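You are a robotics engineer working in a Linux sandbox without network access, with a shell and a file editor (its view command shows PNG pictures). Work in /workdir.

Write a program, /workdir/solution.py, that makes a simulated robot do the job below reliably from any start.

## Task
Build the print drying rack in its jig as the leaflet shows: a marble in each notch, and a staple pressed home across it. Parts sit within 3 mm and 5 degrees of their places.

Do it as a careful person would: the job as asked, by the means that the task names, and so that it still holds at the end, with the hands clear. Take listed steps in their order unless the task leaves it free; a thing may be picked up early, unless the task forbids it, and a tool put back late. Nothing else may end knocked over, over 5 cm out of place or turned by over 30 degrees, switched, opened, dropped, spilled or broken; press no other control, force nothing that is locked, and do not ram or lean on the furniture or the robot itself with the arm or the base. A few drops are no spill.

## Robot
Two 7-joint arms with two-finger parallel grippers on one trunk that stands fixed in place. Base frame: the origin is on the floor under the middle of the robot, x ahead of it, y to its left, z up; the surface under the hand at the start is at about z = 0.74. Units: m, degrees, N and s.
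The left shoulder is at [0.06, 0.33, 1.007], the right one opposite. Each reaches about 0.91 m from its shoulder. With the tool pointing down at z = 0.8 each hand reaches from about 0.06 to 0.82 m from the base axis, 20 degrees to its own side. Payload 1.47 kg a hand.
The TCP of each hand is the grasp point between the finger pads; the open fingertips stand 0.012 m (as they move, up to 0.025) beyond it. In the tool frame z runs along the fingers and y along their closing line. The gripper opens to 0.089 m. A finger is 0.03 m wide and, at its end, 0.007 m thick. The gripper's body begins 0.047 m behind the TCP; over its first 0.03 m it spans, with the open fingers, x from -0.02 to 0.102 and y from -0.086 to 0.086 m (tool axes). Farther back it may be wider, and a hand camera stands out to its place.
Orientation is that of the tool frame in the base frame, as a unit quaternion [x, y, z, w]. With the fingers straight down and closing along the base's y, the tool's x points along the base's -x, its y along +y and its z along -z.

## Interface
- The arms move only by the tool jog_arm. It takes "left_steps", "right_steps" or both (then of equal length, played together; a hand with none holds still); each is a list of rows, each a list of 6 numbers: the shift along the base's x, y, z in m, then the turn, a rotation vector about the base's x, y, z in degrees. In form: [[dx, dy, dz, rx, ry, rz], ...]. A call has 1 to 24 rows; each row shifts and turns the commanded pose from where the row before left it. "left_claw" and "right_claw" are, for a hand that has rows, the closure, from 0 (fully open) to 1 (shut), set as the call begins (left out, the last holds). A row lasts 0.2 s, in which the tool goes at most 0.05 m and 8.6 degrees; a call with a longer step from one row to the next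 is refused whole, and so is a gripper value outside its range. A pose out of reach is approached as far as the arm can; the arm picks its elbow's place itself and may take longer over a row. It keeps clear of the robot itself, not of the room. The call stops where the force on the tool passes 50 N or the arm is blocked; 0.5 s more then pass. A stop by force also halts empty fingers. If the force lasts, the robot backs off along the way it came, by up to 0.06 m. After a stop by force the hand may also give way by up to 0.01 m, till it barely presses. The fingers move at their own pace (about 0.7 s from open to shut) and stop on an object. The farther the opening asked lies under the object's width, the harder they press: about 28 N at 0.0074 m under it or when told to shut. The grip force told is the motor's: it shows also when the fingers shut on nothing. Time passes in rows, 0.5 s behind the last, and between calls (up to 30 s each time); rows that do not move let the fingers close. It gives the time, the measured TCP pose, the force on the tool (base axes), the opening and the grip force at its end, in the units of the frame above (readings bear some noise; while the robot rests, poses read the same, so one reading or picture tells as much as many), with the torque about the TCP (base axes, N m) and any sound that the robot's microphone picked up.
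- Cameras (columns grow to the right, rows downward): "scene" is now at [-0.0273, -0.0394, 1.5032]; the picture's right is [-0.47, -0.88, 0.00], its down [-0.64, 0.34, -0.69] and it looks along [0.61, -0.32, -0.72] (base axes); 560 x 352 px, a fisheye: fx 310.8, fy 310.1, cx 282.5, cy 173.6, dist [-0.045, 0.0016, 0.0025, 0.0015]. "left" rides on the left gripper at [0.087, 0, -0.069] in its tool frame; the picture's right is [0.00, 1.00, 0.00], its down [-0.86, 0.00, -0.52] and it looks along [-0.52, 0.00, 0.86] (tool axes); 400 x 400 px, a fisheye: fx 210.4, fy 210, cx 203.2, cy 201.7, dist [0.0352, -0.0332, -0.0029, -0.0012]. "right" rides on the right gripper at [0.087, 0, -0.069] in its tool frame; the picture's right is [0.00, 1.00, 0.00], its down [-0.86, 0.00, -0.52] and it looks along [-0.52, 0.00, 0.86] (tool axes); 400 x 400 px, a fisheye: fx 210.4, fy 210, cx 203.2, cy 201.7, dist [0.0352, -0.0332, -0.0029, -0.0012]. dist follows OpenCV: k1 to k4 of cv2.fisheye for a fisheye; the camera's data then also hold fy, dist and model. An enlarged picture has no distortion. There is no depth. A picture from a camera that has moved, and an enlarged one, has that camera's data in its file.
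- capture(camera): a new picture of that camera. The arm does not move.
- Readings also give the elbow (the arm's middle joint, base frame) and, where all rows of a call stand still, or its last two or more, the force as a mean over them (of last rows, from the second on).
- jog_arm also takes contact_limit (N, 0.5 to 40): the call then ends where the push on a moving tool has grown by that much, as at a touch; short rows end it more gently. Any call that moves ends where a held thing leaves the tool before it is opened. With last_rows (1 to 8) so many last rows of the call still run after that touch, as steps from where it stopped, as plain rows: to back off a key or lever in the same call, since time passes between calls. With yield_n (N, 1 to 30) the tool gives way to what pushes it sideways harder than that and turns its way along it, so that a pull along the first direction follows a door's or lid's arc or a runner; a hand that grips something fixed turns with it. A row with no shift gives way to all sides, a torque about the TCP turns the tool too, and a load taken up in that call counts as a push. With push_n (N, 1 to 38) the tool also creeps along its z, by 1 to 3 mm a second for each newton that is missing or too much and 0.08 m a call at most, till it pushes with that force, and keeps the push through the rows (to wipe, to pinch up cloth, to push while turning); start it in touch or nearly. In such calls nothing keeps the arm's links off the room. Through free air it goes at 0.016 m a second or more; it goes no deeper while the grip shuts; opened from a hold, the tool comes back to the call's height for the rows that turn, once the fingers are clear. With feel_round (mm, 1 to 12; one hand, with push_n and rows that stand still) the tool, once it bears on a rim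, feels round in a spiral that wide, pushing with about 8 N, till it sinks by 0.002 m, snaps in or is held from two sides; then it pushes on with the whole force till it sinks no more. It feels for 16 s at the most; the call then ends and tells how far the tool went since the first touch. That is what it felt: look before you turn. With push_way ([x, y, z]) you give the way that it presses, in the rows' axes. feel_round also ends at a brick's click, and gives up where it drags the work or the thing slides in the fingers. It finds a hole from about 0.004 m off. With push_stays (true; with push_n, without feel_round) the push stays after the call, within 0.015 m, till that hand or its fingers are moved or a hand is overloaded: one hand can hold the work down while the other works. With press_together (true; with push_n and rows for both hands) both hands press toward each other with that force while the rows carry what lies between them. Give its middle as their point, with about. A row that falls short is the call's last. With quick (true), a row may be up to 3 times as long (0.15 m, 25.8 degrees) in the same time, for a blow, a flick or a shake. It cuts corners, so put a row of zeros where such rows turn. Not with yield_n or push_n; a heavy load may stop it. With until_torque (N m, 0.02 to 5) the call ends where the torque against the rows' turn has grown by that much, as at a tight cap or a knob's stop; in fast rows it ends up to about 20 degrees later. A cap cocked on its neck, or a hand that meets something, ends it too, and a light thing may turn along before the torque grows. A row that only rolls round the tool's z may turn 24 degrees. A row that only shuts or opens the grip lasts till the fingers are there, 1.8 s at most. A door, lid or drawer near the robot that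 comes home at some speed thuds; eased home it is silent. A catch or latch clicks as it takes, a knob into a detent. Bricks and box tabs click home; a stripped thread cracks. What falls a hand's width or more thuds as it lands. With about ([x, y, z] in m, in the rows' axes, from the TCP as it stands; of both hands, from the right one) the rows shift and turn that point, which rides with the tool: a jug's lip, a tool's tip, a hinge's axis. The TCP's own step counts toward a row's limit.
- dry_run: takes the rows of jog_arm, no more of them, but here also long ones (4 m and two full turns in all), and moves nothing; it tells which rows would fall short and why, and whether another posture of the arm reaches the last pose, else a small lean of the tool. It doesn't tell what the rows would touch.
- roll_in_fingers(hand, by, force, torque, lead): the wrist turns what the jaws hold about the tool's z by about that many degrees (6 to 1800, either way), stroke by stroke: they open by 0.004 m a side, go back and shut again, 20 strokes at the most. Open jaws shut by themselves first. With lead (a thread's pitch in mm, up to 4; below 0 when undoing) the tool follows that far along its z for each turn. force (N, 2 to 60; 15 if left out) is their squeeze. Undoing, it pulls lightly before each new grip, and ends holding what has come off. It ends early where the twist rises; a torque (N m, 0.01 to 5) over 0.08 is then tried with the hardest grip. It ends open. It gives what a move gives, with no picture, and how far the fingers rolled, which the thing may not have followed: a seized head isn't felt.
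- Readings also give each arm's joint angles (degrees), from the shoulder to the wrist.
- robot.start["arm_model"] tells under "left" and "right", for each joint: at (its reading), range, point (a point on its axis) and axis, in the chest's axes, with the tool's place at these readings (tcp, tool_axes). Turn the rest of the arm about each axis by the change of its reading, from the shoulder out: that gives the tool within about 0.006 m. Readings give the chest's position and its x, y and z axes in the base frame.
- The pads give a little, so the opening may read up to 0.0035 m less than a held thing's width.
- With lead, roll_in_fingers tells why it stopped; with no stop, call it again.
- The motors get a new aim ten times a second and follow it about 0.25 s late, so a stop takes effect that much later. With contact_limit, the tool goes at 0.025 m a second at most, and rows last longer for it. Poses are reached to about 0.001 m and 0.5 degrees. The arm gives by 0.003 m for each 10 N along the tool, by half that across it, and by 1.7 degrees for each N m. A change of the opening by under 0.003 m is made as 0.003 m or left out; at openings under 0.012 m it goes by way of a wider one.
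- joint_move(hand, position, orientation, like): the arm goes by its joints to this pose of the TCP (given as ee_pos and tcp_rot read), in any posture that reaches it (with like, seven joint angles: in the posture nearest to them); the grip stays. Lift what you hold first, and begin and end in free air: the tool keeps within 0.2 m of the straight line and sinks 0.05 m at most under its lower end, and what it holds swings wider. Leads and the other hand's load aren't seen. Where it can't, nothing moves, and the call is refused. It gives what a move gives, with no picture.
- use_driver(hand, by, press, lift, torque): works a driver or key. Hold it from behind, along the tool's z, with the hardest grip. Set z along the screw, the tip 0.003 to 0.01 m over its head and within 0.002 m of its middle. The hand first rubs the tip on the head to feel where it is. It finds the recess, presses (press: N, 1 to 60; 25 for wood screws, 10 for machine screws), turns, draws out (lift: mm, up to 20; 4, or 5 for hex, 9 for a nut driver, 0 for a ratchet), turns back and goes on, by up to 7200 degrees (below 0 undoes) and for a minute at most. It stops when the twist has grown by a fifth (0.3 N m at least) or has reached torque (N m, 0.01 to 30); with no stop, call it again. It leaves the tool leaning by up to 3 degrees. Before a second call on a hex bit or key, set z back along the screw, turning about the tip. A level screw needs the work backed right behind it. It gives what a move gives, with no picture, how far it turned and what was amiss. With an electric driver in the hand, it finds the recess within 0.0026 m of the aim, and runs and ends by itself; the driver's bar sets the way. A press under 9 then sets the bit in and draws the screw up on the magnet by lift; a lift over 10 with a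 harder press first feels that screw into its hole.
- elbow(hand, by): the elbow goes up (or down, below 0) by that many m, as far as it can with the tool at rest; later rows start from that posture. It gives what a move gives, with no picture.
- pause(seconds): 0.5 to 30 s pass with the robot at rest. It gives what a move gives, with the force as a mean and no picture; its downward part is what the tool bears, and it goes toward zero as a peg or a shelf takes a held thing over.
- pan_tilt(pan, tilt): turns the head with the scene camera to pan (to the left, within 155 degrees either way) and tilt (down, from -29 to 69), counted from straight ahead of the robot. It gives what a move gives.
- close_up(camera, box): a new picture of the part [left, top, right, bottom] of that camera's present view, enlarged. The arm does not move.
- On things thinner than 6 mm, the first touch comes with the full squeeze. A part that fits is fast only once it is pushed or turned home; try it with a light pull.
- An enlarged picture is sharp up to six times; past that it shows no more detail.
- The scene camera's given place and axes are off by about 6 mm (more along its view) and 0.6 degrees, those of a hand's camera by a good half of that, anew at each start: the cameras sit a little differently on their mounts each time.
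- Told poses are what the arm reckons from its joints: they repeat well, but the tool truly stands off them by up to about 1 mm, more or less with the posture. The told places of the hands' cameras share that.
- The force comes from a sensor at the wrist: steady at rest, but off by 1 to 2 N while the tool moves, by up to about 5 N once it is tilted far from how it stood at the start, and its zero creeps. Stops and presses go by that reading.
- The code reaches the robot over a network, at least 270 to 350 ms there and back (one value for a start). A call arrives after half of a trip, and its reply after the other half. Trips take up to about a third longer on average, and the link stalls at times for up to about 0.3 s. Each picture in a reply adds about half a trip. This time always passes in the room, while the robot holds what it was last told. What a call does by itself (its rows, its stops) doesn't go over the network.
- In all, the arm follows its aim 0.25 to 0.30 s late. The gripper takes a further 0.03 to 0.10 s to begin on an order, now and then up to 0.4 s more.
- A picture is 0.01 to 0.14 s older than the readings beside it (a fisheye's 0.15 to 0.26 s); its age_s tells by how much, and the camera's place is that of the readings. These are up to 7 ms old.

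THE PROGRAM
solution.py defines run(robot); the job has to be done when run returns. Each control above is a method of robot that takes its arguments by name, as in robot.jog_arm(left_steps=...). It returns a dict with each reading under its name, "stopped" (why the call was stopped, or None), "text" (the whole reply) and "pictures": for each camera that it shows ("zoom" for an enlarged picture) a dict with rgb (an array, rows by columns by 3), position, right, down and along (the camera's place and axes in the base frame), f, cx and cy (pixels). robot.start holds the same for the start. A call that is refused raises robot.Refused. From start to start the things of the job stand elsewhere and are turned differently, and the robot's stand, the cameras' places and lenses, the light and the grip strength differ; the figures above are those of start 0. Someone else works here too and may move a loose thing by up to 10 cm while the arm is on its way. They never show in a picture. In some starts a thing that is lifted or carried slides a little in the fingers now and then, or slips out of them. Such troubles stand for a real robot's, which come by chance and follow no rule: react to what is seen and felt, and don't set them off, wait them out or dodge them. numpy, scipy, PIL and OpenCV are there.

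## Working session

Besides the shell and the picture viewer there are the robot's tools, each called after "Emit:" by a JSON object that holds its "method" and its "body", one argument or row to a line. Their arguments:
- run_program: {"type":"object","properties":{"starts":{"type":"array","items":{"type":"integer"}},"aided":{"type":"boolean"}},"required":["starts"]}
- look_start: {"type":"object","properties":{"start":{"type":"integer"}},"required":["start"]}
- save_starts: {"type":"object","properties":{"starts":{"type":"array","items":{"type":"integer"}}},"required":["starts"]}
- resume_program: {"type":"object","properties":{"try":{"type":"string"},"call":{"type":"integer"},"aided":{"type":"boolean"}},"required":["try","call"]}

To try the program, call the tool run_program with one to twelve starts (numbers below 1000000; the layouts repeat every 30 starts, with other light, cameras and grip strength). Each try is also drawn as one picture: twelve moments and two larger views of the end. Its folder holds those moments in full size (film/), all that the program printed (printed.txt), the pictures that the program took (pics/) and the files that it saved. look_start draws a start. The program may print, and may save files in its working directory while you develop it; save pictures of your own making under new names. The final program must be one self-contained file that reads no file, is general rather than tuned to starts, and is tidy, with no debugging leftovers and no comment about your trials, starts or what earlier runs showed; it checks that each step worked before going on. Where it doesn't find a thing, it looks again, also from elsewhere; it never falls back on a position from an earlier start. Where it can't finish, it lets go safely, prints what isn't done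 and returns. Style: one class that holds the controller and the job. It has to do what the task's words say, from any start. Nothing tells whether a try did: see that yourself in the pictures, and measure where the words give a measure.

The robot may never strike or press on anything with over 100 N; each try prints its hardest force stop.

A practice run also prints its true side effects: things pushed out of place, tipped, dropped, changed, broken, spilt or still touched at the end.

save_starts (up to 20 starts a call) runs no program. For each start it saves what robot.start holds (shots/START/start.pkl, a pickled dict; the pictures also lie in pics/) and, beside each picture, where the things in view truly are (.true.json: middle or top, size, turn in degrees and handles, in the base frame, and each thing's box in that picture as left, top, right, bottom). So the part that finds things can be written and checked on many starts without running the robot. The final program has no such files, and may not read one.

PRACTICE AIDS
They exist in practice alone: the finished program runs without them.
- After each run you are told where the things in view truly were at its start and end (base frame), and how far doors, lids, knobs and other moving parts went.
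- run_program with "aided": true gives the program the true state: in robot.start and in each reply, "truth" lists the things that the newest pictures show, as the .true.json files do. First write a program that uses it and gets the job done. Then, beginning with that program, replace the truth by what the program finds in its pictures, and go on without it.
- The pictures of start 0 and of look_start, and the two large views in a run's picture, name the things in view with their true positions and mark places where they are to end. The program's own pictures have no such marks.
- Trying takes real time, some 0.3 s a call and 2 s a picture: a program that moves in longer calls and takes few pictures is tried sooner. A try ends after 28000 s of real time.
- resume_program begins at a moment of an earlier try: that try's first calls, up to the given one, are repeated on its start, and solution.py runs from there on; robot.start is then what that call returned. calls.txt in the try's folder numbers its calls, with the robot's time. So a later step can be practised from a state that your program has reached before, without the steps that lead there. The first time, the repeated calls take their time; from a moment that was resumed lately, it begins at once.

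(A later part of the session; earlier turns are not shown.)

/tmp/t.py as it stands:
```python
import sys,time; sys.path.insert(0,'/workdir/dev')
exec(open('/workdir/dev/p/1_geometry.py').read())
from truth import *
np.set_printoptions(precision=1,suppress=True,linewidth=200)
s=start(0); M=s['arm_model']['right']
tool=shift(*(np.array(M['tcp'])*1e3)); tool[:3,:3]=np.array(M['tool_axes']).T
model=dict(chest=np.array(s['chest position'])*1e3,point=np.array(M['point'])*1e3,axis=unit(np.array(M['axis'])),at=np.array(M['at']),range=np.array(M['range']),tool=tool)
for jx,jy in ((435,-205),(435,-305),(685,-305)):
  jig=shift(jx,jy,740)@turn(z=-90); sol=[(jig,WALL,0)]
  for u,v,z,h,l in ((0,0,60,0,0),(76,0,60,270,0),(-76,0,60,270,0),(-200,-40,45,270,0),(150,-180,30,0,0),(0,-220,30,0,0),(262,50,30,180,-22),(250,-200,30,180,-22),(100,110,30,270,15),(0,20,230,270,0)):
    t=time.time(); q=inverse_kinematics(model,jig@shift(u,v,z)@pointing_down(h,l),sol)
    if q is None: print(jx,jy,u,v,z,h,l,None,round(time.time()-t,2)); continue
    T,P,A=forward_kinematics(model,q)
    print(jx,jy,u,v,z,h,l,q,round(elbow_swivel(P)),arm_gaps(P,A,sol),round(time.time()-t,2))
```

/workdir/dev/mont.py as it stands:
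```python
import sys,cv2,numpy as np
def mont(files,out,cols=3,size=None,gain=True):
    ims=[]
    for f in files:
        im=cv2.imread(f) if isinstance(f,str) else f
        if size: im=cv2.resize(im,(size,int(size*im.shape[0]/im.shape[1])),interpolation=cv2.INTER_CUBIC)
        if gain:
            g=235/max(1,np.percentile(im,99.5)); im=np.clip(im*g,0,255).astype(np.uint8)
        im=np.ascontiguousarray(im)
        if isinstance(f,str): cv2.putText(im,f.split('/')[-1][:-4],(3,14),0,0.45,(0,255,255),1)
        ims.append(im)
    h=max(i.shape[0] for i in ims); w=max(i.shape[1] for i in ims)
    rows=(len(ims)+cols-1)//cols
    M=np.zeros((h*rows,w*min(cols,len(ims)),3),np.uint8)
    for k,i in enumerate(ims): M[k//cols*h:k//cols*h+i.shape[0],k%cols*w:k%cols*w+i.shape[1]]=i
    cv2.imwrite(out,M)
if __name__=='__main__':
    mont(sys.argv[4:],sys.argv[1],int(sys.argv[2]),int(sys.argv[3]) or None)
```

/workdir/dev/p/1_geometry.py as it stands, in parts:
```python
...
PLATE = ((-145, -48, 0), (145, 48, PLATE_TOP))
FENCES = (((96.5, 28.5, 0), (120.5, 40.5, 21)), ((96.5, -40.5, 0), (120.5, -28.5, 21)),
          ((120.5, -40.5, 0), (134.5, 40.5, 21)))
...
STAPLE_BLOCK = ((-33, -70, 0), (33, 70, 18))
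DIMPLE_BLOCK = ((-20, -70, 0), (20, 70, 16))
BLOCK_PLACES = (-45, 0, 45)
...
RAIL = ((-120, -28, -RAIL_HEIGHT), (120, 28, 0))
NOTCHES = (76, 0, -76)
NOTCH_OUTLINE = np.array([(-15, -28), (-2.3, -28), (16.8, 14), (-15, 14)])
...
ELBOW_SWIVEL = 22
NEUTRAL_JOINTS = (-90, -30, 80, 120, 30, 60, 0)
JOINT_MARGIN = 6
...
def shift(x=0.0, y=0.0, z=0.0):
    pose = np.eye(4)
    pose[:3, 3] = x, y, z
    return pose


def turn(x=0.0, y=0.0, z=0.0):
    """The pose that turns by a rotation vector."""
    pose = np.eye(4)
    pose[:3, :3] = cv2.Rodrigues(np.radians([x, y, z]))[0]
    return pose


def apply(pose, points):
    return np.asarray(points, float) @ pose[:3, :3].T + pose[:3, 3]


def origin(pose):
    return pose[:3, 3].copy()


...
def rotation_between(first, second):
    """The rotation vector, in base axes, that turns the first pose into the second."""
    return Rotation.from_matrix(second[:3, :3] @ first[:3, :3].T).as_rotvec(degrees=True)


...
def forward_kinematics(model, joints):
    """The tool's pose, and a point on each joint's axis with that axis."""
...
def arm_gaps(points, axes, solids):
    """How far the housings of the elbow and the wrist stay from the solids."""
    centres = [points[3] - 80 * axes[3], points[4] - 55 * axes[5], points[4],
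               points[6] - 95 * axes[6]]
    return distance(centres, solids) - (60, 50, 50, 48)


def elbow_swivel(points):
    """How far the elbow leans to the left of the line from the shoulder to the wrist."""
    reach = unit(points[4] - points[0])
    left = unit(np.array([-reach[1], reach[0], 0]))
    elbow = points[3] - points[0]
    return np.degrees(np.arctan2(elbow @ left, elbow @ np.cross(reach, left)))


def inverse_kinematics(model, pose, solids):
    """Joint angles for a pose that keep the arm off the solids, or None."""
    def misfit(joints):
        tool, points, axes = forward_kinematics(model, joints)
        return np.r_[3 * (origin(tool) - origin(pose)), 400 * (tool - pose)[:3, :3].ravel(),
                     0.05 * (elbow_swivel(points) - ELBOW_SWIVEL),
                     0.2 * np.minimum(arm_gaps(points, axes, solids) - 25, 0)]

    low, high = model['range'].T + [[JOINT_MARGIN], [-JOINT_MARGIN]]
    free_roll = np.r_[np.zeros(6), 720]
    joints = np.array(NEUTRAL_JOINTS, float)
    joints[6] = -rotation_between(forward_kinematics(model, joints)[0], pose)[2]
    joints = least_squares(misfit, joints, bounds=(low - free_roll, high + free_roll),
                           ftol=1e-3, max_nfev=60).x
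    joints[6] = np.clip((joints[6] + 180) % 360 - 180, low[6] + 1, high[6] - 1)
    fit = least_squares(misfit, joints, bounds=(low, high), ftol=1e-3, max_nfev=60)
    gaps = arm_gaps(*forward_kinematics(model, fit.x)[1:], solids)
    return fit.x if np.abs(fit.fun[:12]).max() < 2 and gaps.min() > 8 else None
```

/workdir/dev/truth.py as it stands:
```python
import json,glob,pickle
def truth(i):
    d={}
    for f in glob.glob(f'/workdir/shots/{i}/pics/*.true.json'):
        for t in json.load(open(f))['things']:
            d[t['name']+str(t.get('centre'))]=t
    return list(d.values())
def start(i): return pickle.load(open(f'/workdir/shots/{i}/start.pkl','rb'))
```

```bash
cd /workdir/dev/p && python3 - <<'EOF'
s=open('1_geometry.py').read()
i=s.index('def inverse_kinematics')
s=s[:i]+'''def inverse_kinematics(model, pose, solids):
    """Joint angles for a pose that keep the arm off the solids, or None."""
    def misfit(joints, limited):
        tool, points, axes = forward_kinematics(model, joints)
        return np.r_[3 * (origin(tool) - origin(pose)), 400 * (tool - pose)[:3, :3].ravel(),
                     2 * (joints - np.clip(joints, low, high))[:limited],
                     0.05 * (elbow_swivel(points) - ELBOW_SWIVEL),
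                     0.2 * np.minimum(arm_gaps(points, axes, solids) - 25, 0)]

    low, high = model['range'].T + [[JOINT_MARGIN], [-JOINT_MARGIN]]
    joints = np.array(NEUTRAL_JOINTS, float)
    joints[6] = -rotation_between(forward_kinematics(model, joints)[0], pose)[2]
    joints = least_squares(misfit, joints, args=(6,), method='lm', ftol=1e-3, max_nfev=300).x
    joints[6] = (joints[6] + 180) % 360 - 180
    fit = least_squares(misfit, joints, args=(7,), method='lm', ftol=1e-3, max_nfev=300)
    _, points, axes = forward_kinematics(model, fit.x)
    reached = np.abs(fit.fun[:19]).max() < 2 and -5 < elbow_swivel(points) < 55
    return fit.x if reached and arm_gaps(points, axes, solids).min() > 8 else None


'''
open('1_geometry.py','w').write(s)
EOF
python3 /tmp/t.py
```

```text
435 -205 0 0 60 0 0 [-81.1 -22.3 101.8 142.1  36.3  38.9  81.8] 22 [166.7 199.3 253.8 245. ] 0.02
435 -205 76 0 60 270 0 [-84.8 -21.9  95.3 145.6  36.8  38.3 160.4] 22 [153.2 140.7 192.5 169. ] 0.02
435 -205 -76 0 60 270 0 [ -93.4  -16.3  122.6  137.    23.5   36.4 -169. ] 14 [147.4 250.5 304.5 321. ] 0.03
435 -205 -200 -40 45 270 0 [ -83.2  -27.9  127.1  127.3   35.1   40.5 -160.9] 22 [226.8 366.1 418.1 445. ] 0.02
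435 -205 150 -180 30 0 0 None 0.03
435 -205 0 -220 30 0 0 None 0.03
435 -205 262 50 30 180 -22 [-134.5  -27.4  125.7  137.9    0.2   23.2  -95.3] 22 [120.1  29.2  80.   74.7] 0.02
435 -205 250 -200 30 180 -22 None 0.03
435 -205 100 110 30 270 15 [-143.2  -37.   141.5  107.7   25.8   60.6  164.9] 22 [133.2 109.8 162.9 145. ] 0.02
435 -205 0 20 230 270 0 [ -18.8  -12.8   34.   127.6    8.    63.3 -169. ] 8 [ 66.3 174.6 228.5 245. ] 0.03
435 -305 0 0 60 0 0 [-87.5 -21.9  94.4 146.   36.9  38.2  66.7] 22 [249.5 222.5 273.  245. ] 0.02
435 -305 76 0 60 270 0 [-100.2  -21.9   95.4  145.5   36.8   38.3  145.2] 22 [237.  165.2 210.3 169. ] 0.02
435 -305 -76 0 60 270 0 [-81.6 -22.1  99.2 143.5  36.5  38.7 168.3] 22 [262.  280.6 334.4 321. ] 0.02
435 -305 -200 -40 45 270 0 [ -79.   -19.   115.3  141.3   31.3   34.5 -169. ] 17 [271.  374.5 428.5 445. ] 0.03
435 -305 150 -180 30 0 0 [-72.  -27.5  54.2 173.9  45.9  31.4  27.4] 22 [254.7 135.1 160.4  95. ] 0.02
435 -305 0 -220 30 0 0 None 0.03
435 -305 262 50 30 180 -22 [-153.5  -30.   131.5  133.1    2.8   19.4 -109.2] 22 [181.1  48.5  96.7  74.7] 0.02
435 -305 250 -200 30 180 -22 [-108.   -21.5   90.8  173.1   61.5    0.5 -167.5] 22 [223.5 143.2 154.3  86.7] 0.02
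435 -305 100 110 30 270 15 [-154.5  -37.5  142.1  106.8   22.8   59.9  156.2] 22 [196.2 123.3 173.6 145. ] 0.02
435 -305 0 20 230 270 0 [-53.8 -23.7  51.4 130.5  20.1  66.2 166.7] 22 [227.6 206.9 260.5 245. ] 0.02
685 -305 0 0 60 0 0 [-154.1  -45.6  148.5   85.9   26.7   56.1   77. ] 22 [214.5 206.5 260.1 245. ] 0.02
685 -305 76 0 60 270 0 [-161.2  -45.8  148.6   85.4   26.7   56.3  160.2] 22 [185.8 141.1 192.8 169. ] 0.02
685 -305 -76 0 60 270 0 [-140.8  -51.3  137.5   82.5   37.2   60.8  169. ] 32 [273.2 279.5 333.5 321. ] 0.03
685 -305 -200 -40 45 270 0 [-143.8  -44.3  160.2   86.4   17.3   52.4 -169. ] 14 [263.3 374.5 428.5 445. ] 0.03
685 -305 150 -180 30 0 0 [-144.7  -29.   129.5  128.3   37.1   38.4   47.9] 22 [201.3 103.  143.9  95. ] 0.02
685 -305 0 -220 30 0 0 [-110.2  -24.8  117.   140.    40.6   35.2   64.1] 22 [254.6 226.6 276.1 245. ] 0.02
685 -305 262 50 30 180 -22 [-169.   -71.   131.6   59.4   27.8   57.6 -112.9] 45 [168.5  53.9 100.9  74.7] 0.04
685 -305 250 -200 30 180 -22 [-151.1  -29.6  130.7  133.9    2.4   19.7 -107.5] 22 [186.2  58.  106.7  86.7] 0.02
685 -305 100 110 30 270 15 None 0.02
685 -305 0 20 230 270 0 [-153.6  -43.4  137.7   63.4   27.8   82.6  169. ] 30 [208.1 203.5 257.5 245. ] 0.1
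```

```bash
cd /workdir/dev/p && cat > 2_vision.py <<'EOF'
# ---------------------------------------------------------------- pictures

def told_pose(picture):
    """The camera's pose as the robot tells it."""
    pose = shift(*(1000 * np.array(picture['position'])))
    axes = np.column_stack([picture['right'], picture['down'], picture['along']])
    pose[:3, :3] = Rotation.from_matrix(axes).as_matrix()
    return pose


def image_radius(view, angle):
    """How far from the picture's centre a ray at an angle lands, in focal lengths."""
    if 'dist' not in view:
        return np.tan(np.minimum(angle, 1.5))
    return angle * np.polyval([*view['dist'][::-1], 1], angle ** 2)


def focal_lengths(view):
    return np.array([view['f'], view.get('fy', view['f'])])


def project(view, points):
    local = apply(inv(view['pose']), points)
    off_axis = norm(local[..., :2], axis=-1, keepdims=True) + 1e-9
    radius = image_radius(view, np.arctan2(off_axis, local[..., 2:]))
    return local[..., :2] / off_axis * radius * focal_lengths(view) + (view['cx'], view['cy'])


def in_picture(view, points):
    pixels = project(view, points)
    return ((pixels >= 0) & (pixels <= np.array(view['rgb'].shape[1::-1]) - 1)).all(axis=-1)


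def seen_on(view, points, plane):
    """Where the camera's rays through the points meet the xy plane of a pose."""
    eye, normal = origin(view['pose']), plane[:3, 2]
    rays = np.asarray(points) - eye
    return eye + rays * np.expand_dims((origin(plane) - eye) @ normal / (rays @ normal), -1)


def flatten(view, plane, reach, step):
    """The picture drawn onto the xy plane of a pose, out to reach on either side."""
    columns, rows = (np.arange(-n, n + 1) * step for n in np.round(np.divide(reach, step)))
    x, y = np.meshgrid(columns, rows)
    pixels = project(view, apply(plane, np.dstack([x, y, 0 * x]))).astype(np.float32)
    middle = pixels[len(rows) // 2:, len(columns) // 2:]
    blur = max(0.6, 0.4 * norm(middle[1, 1] - middle[0, 0]))
    smooth = cv2.GaussianBlur(view['rgb'].astype(np.float32), (0, 0), blur)
    return cv2.remap(smooth, pixels, None, cv2.INTER_CUBIC, borderMode=cv2.BORDER_REPLICATE)


def plane_point(image, column, row, step):
    """The point of its plane that a pixel of a flattened picture shows."""
    return np.array([column - image.shape[1] // 2, row - image.shape[0] // 2, 0]) * step


def log_colours(image):
    return np.log(np.maximum(image, 0).astype(np.float32) + 8)


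def looks(image):
    """Warmth, greenness and brightness: channels in which a cast is only an offset."""
    red, green, blue = cv2.split(log_colours(image))
    return cv2.merge([red - blue, 2 * (green - 0.65 * red - 0.35 * blue), 0.6 * green])


def sketch(reach, patches):
    """A drawing of a thing on the mat from above; a patch is a colour and an outline."""
    fine = 4
    half = np.round(np.divide(reach, MAP_STEP)).astype(int)
    image = np.full((*(2 * half[::-1] + 1) * fine, 3), MAT_COLOUR, np.uint8)
    for colour, outline in patches:
        pixels = (np.array(outline) / MAP_STEP + half + 0.5) * fine - 0.5
        cv2.fillPoly(image, [pixels.round().astype(np.int32)], colour)
    return looks(cv2.resize(image, None, fx=1 / fine, fy=1 / fine, interpolation=cv2.INTER_AREA))


def footprint(box):
    (left, near, _), (right, far, _) = box
    return np.array([(left, near), (right, near), (right, far), (left, far)])


def disc(x, y, radius):
    angles = np.radians(np.arange(0, 360, 15))
    return np.column_stack([x + radius * np.cos(angles), y + radius * np.sin(angles)])


def find_sketch(view, drawing, plane, reach, yaws=(0,)):
    """The pose within reach on a plane where the picture is most like a drawing, and how like."""
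    size = norm(reach) + norm(drawing.shape[:2]) * MAP_STEP / 2
    image = looks(flatten(view, plane, (size, size), MAP_STEP))
    centre, best = (len(image) // 2,) * 2, (plane, -1.0)
    for yaw in yaws:
        turned = cv2.warpAffine(image, cv2.getRotationMatrix2D(centre, float(yaw), 1),
                                image.shape[:2], borderMode=cv2.BORDER_REPLICATE)
        likeness = cv2.matchTemplate(turned, drawing, cv2.TM_CCOEFF_NORMED)
        rows, columns = np.nonzero(likeness > max(best[1], 0.2))
        places = np.column_stack([columns - likeness.shape[1] // 2, rows - len(likeness) // 2, 0 * rows])
        places = apply(turn(z=yaw), places * MAP_STEP)
        scores = likeness[rows, columns] * (np.abs(places[:, :2]) <= reach).all(axis=1)
        if scores.max(initial=-1) > best[1]:
            best = plane @ shift(*places[scores.argmax()]) @ turn(z=yaw), scores.max()
    return best


MAP_STEP = 2.0
MAT_COLOUR, WOOD, SHADED_WOOD = (70, 76, 73), (170, 130, 80), (55, 40, 25)
GREEN, PAPER, STEEL = (55, 88, 60), (210, 210, 200), (150, 145, 130)
JIG_SKETCH = sketch((157, 60), [(WOOD, footprint(PLATE))]
                    + [(GREEN, side * footprint(fence)) for fence in FENCES for side in (-1, 1)])
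RAIL_SKETCH = sketch((130, 38), [(WOOD, footprint(RAIL))]
                     + [(SHADED_WOOD, NOTCH_OUTLINE + (notch, 0)) for notch in NOTCHES])
DIMPLE_SKETCH = sketch((34, 84), [(WOOD, footprint(DIMPLE_BLOCK))]
                       + [(SHADED_WOOD, disc(0, y, 5)) for y in BLOCK_PLACES])
STAPLE_SKETCH = sketch((45, 84), [(WOOD, footprint(STAPLE_BLOCK))])
LEAFLET_SKETCH = sketch((240, 30), [(PAPER, footprint(((-210, 0, 0), (210, 40, 0))))])


EOF
cat > ../jigs.py <<'EOF'
from truth import *
import numpy as np
def marbles(i): return [np.array(t['centre'])*1e3 for t in truth(i) if 'marble' in t['name']]
def rail(i): return [(np.array(t['centre'])*1e3,t['yaw']) for t in truth(i) if 'notched' in t['name']][0]
def leaflet(i): return [(np.array(t['centre'])*1e3,t['yaw'],t['size']) for t in truth(i) if 'rack leaflet' in t['name']][0]
EOF
cat > /tmp/t.py <<'EOF'
import sys,time; sys.path.insert(0,'/workdir/dev')
exec(open('/workdir/dev/p/1_geometry.py').read()+open('/workdir/dev/p/2_vision.py').read())
from jigs import *
from mont import mont
np.set_printoptions(precision=1,suppress=True,linewidth=200)
yaw=lambda T:round(np.degrees(np.arctan2(T[1,0],T[0,0])),1)
ims=[];J={}
for i in range(30):
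    s=start(i); v=dict(s['pictures']['right']); v['pose']=told_pose(v)
    t=time.time()
    j,sc=find_sketch(v,JIG_SKETCH,shift(550,-250,755)@turn(z=-90),(250,250),range(-30,31,3))
    t1=time.time()-t
    J[i]=np.round((j[:2,3]-(35,-5))/50)*50+(35,-5)
    r,sr=find_sketch(v,RAIL_SKETCH,j@shift(0,-60,11),(280,200),range(0,360,3))
    t2=time.time()-t
    r2,sr2=find_sketch(v,RAIL_SKETCH,r,(50,20),range(170,190,3))
    d,sd=find_sketch(v,DIMPLE_SKETCH,j@shift(200,-30,1),(50,60))
    b,sb=find_sketch(v,STAPLE_SKETCH,j@shift(-200,-30,3),(50,60))
    l,sl=find_sketch(v,LEAFLET_SKETCH,j@shift(0,150,-15),(150,120),range(-30,31,2))
    c,y,sz=leaflet(i); lt=shift(c[0],c[1],740)@turn(z=y)
    print(i,j[:2,3]-J[i],yaw(j),round(sc,2),'rail',r[:2,3]-rail(i)[0][:2],round(yaw(r)-rail(i)[1]),round(sr,2),round(sr2,2),'dim',(inv(j)@d)[:2,3],round(sd,2),'st',(inv(j)@b)[:2,3],round(sb,2),'leaf',(inv(lt)@l)[:2,3],yaw(inv(lt)@l),round(sl,2),round(t1,1),round(t2,1))
    ims.append(np.clip(flatten(v,shift(*J[i],750)@turn(z=-90)@shift(0,-20),(330,240),1.7),0,255).astype('u1')[::-1,:,::-1])
mont(ims[:15],'/workdir/dev/a.png',5); mont(ims[15:],'/workdir/dev/b.png',5)
import pickle; pickle.dump(J,open('/workdir/dev/J.pkl','wb'))
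EOF
python3 /tmp/t.py
```

```text
0 [-1. -1.] -90.0 0.61 rail [2.9 1.7] -1 0.65 0.55 dim [190. -40.] 0.85 st [-216.  -40.] 0.5 leaf [102.9 -86. ] 0.0 0.51 0.7 3.8Traceback (most recent call last):
  File "/tmp/t.py", line 20, in <module>
    c,y,sz=leaflet(i); lt=shift(c[0],c[1],740)@turn(z=y)
           ~~~~~~~^^^
  File "/workdir/dev/jigs.py", line 5, in leaflet
    def leaflet(i): return [(np.array(t['centre'])*1e3,t['yaw'],t['size']) for t in truth(i) if 'rack leaflet' in t['name']][0]
                           ~~~~~~~~~~~~~~~~~~~~~~~~~~~~~~~~~~~~~~~~~~~~~~~~~~~~~~~~~~~~~~~~~~~~~~~~~~~~~~~~~~~~~~~~~~~~~~~~~^^^
IndexError: list index out of range
```

```bash
cd /workdir/dev && sed -i "s/def leaflet(i): return \[\(.*\)\]\[0\]/def leaflet(i): return ([\1]+[(np.zeros(3),-90,0)])[0]/" jigs.py && python3 /tmp/t.py | sed 's/  */ /g'
```

```text
0 [-1. -1.] -90.0 0.61 rail [2.9 1.7] -1 0.65 0.55 dim [190. -40.] 0.85 st [-216. -40.] 0.5 leaf [102.9 -86. ] 0.0 0.51 0.6 3.7
1 [ -3. -11.] -90.0 0.67 rail [ 3. -8.8] 0 0.75 0.65 dim [184. -38.] 0.81 st [-210. -40.] 0.58 leaf [415. 705.2] 2.0 0.42 0.6 3.8
2 [-7. -5.] -90.0 0.73 rail [-3.3 -3.9] 1 0.68 0.58 dim [188. -38.] 0.85 st [-228. -60.] 0.42 leaf [233.9 782.2] -8.0 0.64 0.7 3.7
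3 [-5. 1.] -90.0 0.79 rail [-2.6 0.6] 0 0.83 0.72 dim [188. -38.] 0.83 st [-214. -40.] 0.56 leaf [140.1 697.5] 4.0 0.42 0.6 3.6
4 [-11. 1.] -90.0 0.65 rail [-9.6 4.5] -1 0.76 0.65 dim [190. -40.] 0.83 st [-220. -38.] 0.55 leaf [385.2 697.4] -2.0 0.4 0.6 3.6
5 [-3. -3.] -90.0 0.54 rail [-4. -3.] 0 0.63 0.56 dim [186. -40.] 0.86 st [-214. -42.] 0.57 leaf [ 144.1 -118. ] -8.0 0.39 0.7 3.8
6 [-9. 1.] -90.0 0.67 rail [-6.1 1.7] 1 0.7 0.61 dim [190. -36.] 0.81 st [-222. -40.] 0.52 leaf [327.2 651.7] -2.0 0.45 0.7 3.7
7 [-7. -3.] -90.0 0.67 rail [-2.2 -1. ] 0 0.7 0.64 dim [186. -38.] 0.86 st [-222. -38.] 0.52 leaf [369.4 709.6] -4.0 0.58 0.6 3.5
8 [-12.6 -1.2] -87.0 0.44 rail [-5.5 0.6] 1 0.67 0.57 dim [186. -44.] 0.75 st [-216. -28.] 0.49 leaf [396. 751.6] -1.0 0.47 0.6 3.4
9 [-9. -3.] -90.0 0.77 rail [-7.7 -2. ] 1 0.79 0.68 dim [188. -38.] 0.7 st [-218. -40.] 0.55 leaf [342. 700.] 0.0 0.41 0.6 3.6
10 [-5. -9.] -90.0 0.74 rail [-2.2 -7.2] -1 0.74 0.64 dim [186. -38.] 0.73 st [-214. -38.] 0.54 leaf [-73.4 -99.3] 1.0 0.5 0.6 3.4
11 [-7. -3.] -90.0 0.65 rail [-3.8 -1.9] -2 0.78 0.68 dim [188. -38.] 0.85 st [-220. -38.] 0.57 leaf [326. 654.] 0.0 0.38 0.6 3.4
12 [ 1. -1.] -90.0 0.79 rail [ 3. -1.2] 1 0.7 0.58 dim [190. -40.] 0.88 st [-218. -40.] 0.58 leaf [-114.5 -86.8] 3.0 0.42 0.6 3.3
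13 [-11. -1.] -90.0 0.7 rail [-8. -1.] -1 0.75 0.65 dim [190. -40.] 0.85 st [-222. -40.] 0.56 leaf [ 80.3 -104.7] -2.0 0.48 0.6 3.4
14 [-3. -9.] -90.0 0.57 rail [-8.4 -7.1] 0 0.61 0.53 dim [186. -42.] 0.86 st [-216. -42.] 0.53 leaf [364. 747.5] -4.0 0.38 0.6 3.4
15 [-5. -5.] -90.0 0.67 rail [-0.7 -3.3] 0 0.79 0.71 dim [186. -38.] 0.89 st [-214. -40.] 0.55 leaf [306. 752.] 0.0 0.46 0.6 3.2
16 [-3. -7.] -90.0 0.66 rail [-3.9 -6.2] 0 0.68 0.56 dim [188. -40.] 0.85 st [-218. -42.] 0.52 leaf [ 93.5 -93.2] 1.0 0.46 0.6 3.7
17 [-11. 5.] -90.0 0.72 rail [-5.6 4.7] 2 0.75 0.64 dim [186. -38.] 0.87 st [-218. -40.] 0.55 leaf [350. 696.] 0.0 0.46 0.7 3.5
18 [-1. -7.] -90.0 0.59 rail [ 2. -6.] -1 0.68 0.59 dim [182. -36.] 0.85 st [-208. -40.] 0.59 leaf [248.9 -86.1] 3.0 0.4 0.6 3.6
19 [-5. -1.] -90.0 0.57 rail [-1.1 0.6] 1 0.77 0.67 dim [188. -36.] 0.84 st [-212. -38.] 0.54 leaf [402.9 738. ] -28.0 0.27 0.7 3.9
20 [-5. -5.] -90.0 0.55 rail [-9. -4.] 0 0.59 0.51 dim [186. -42.] 0.88 st [-222. -42.] 0.53 leaf [335. 749.4] -2.0 0.53 0.6 3.6
21 [-5. -1.] -90.0 0.72 rail [-2.3 -0.3] -1 0.83 0.73 dim [190. -38.] 0.81 st [-214. -40.] 0.58 leaf [ 8.8 -130.7] 18.0 0.47 0.7 3.7
22 [-7. 3.] -90.0 0.72 rail [-5.2 4.2] 1 0.62 0.52 dim [188. -38.] 0.75 st [-220. -40.] 0.52 leaf [342. 706.] 0.0 0.53 0.7 3.7
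23 [-5. 3.] -90.0 0.59 rail [-7.3 4.1] -1 0.67 0.55 dim [190. -42.] 0.83 st [-222. -42.] 0.54 leaf [ 91.2 -131.8] -14.0 0.36 0.6 3.7
24 [-9. -7.] -90.0 0.59 rail [-3.7 -6.4] 0 0.64 0.56 dim [188. -34.] 0.69 st [-212. -36.] 0.54 leaf [65.8 67.2] 1.0 0.35 0.7 3.7
25 [-1. -7.] -90.0 0.77 rail [ 3. -5.] 0 0.8 0.68 dim [186. -40.] 0.89 st [-218. -38.] 0.54 leaf [252. 656.] 0.0 0.46 0.6 3.7
26 [-13. -1.] -90.0 0.71 rail [-9. 2.] 0 0.79 0.69 dim [188. -38.] 0.88 st [-218. -38.] 0.56 leaf [146. 692.] 0.0 0.46 0.6 3.6
27 [-9. -3.] -90.0 0.75 rail [-5.5 -1.6] 0 0.77 0.65 dim [186. -38.] 0.9 st [-216. -38.] 0.57 leaf [348. 698.] 0.0 0.52 0.7 3.8
28 [-5. 1.] -90.0 0.62 rail [-6.3 0.1] -1 0.7 0.59 dim [190. -40.] 0.87 st [-220. -42.] 0.55 leaf [147.1 698. ] 2.0 0.5 0.7 3.8
29 [-3. -7.] -90.0 0.67 rail [ 2.3 -4.9] 0 0.76 0.65 dim [184. -38.] 0.9 st [-216. -38.] 0.56 leaf [328. 756.] 0.0 0.49 0.7 3.7
```

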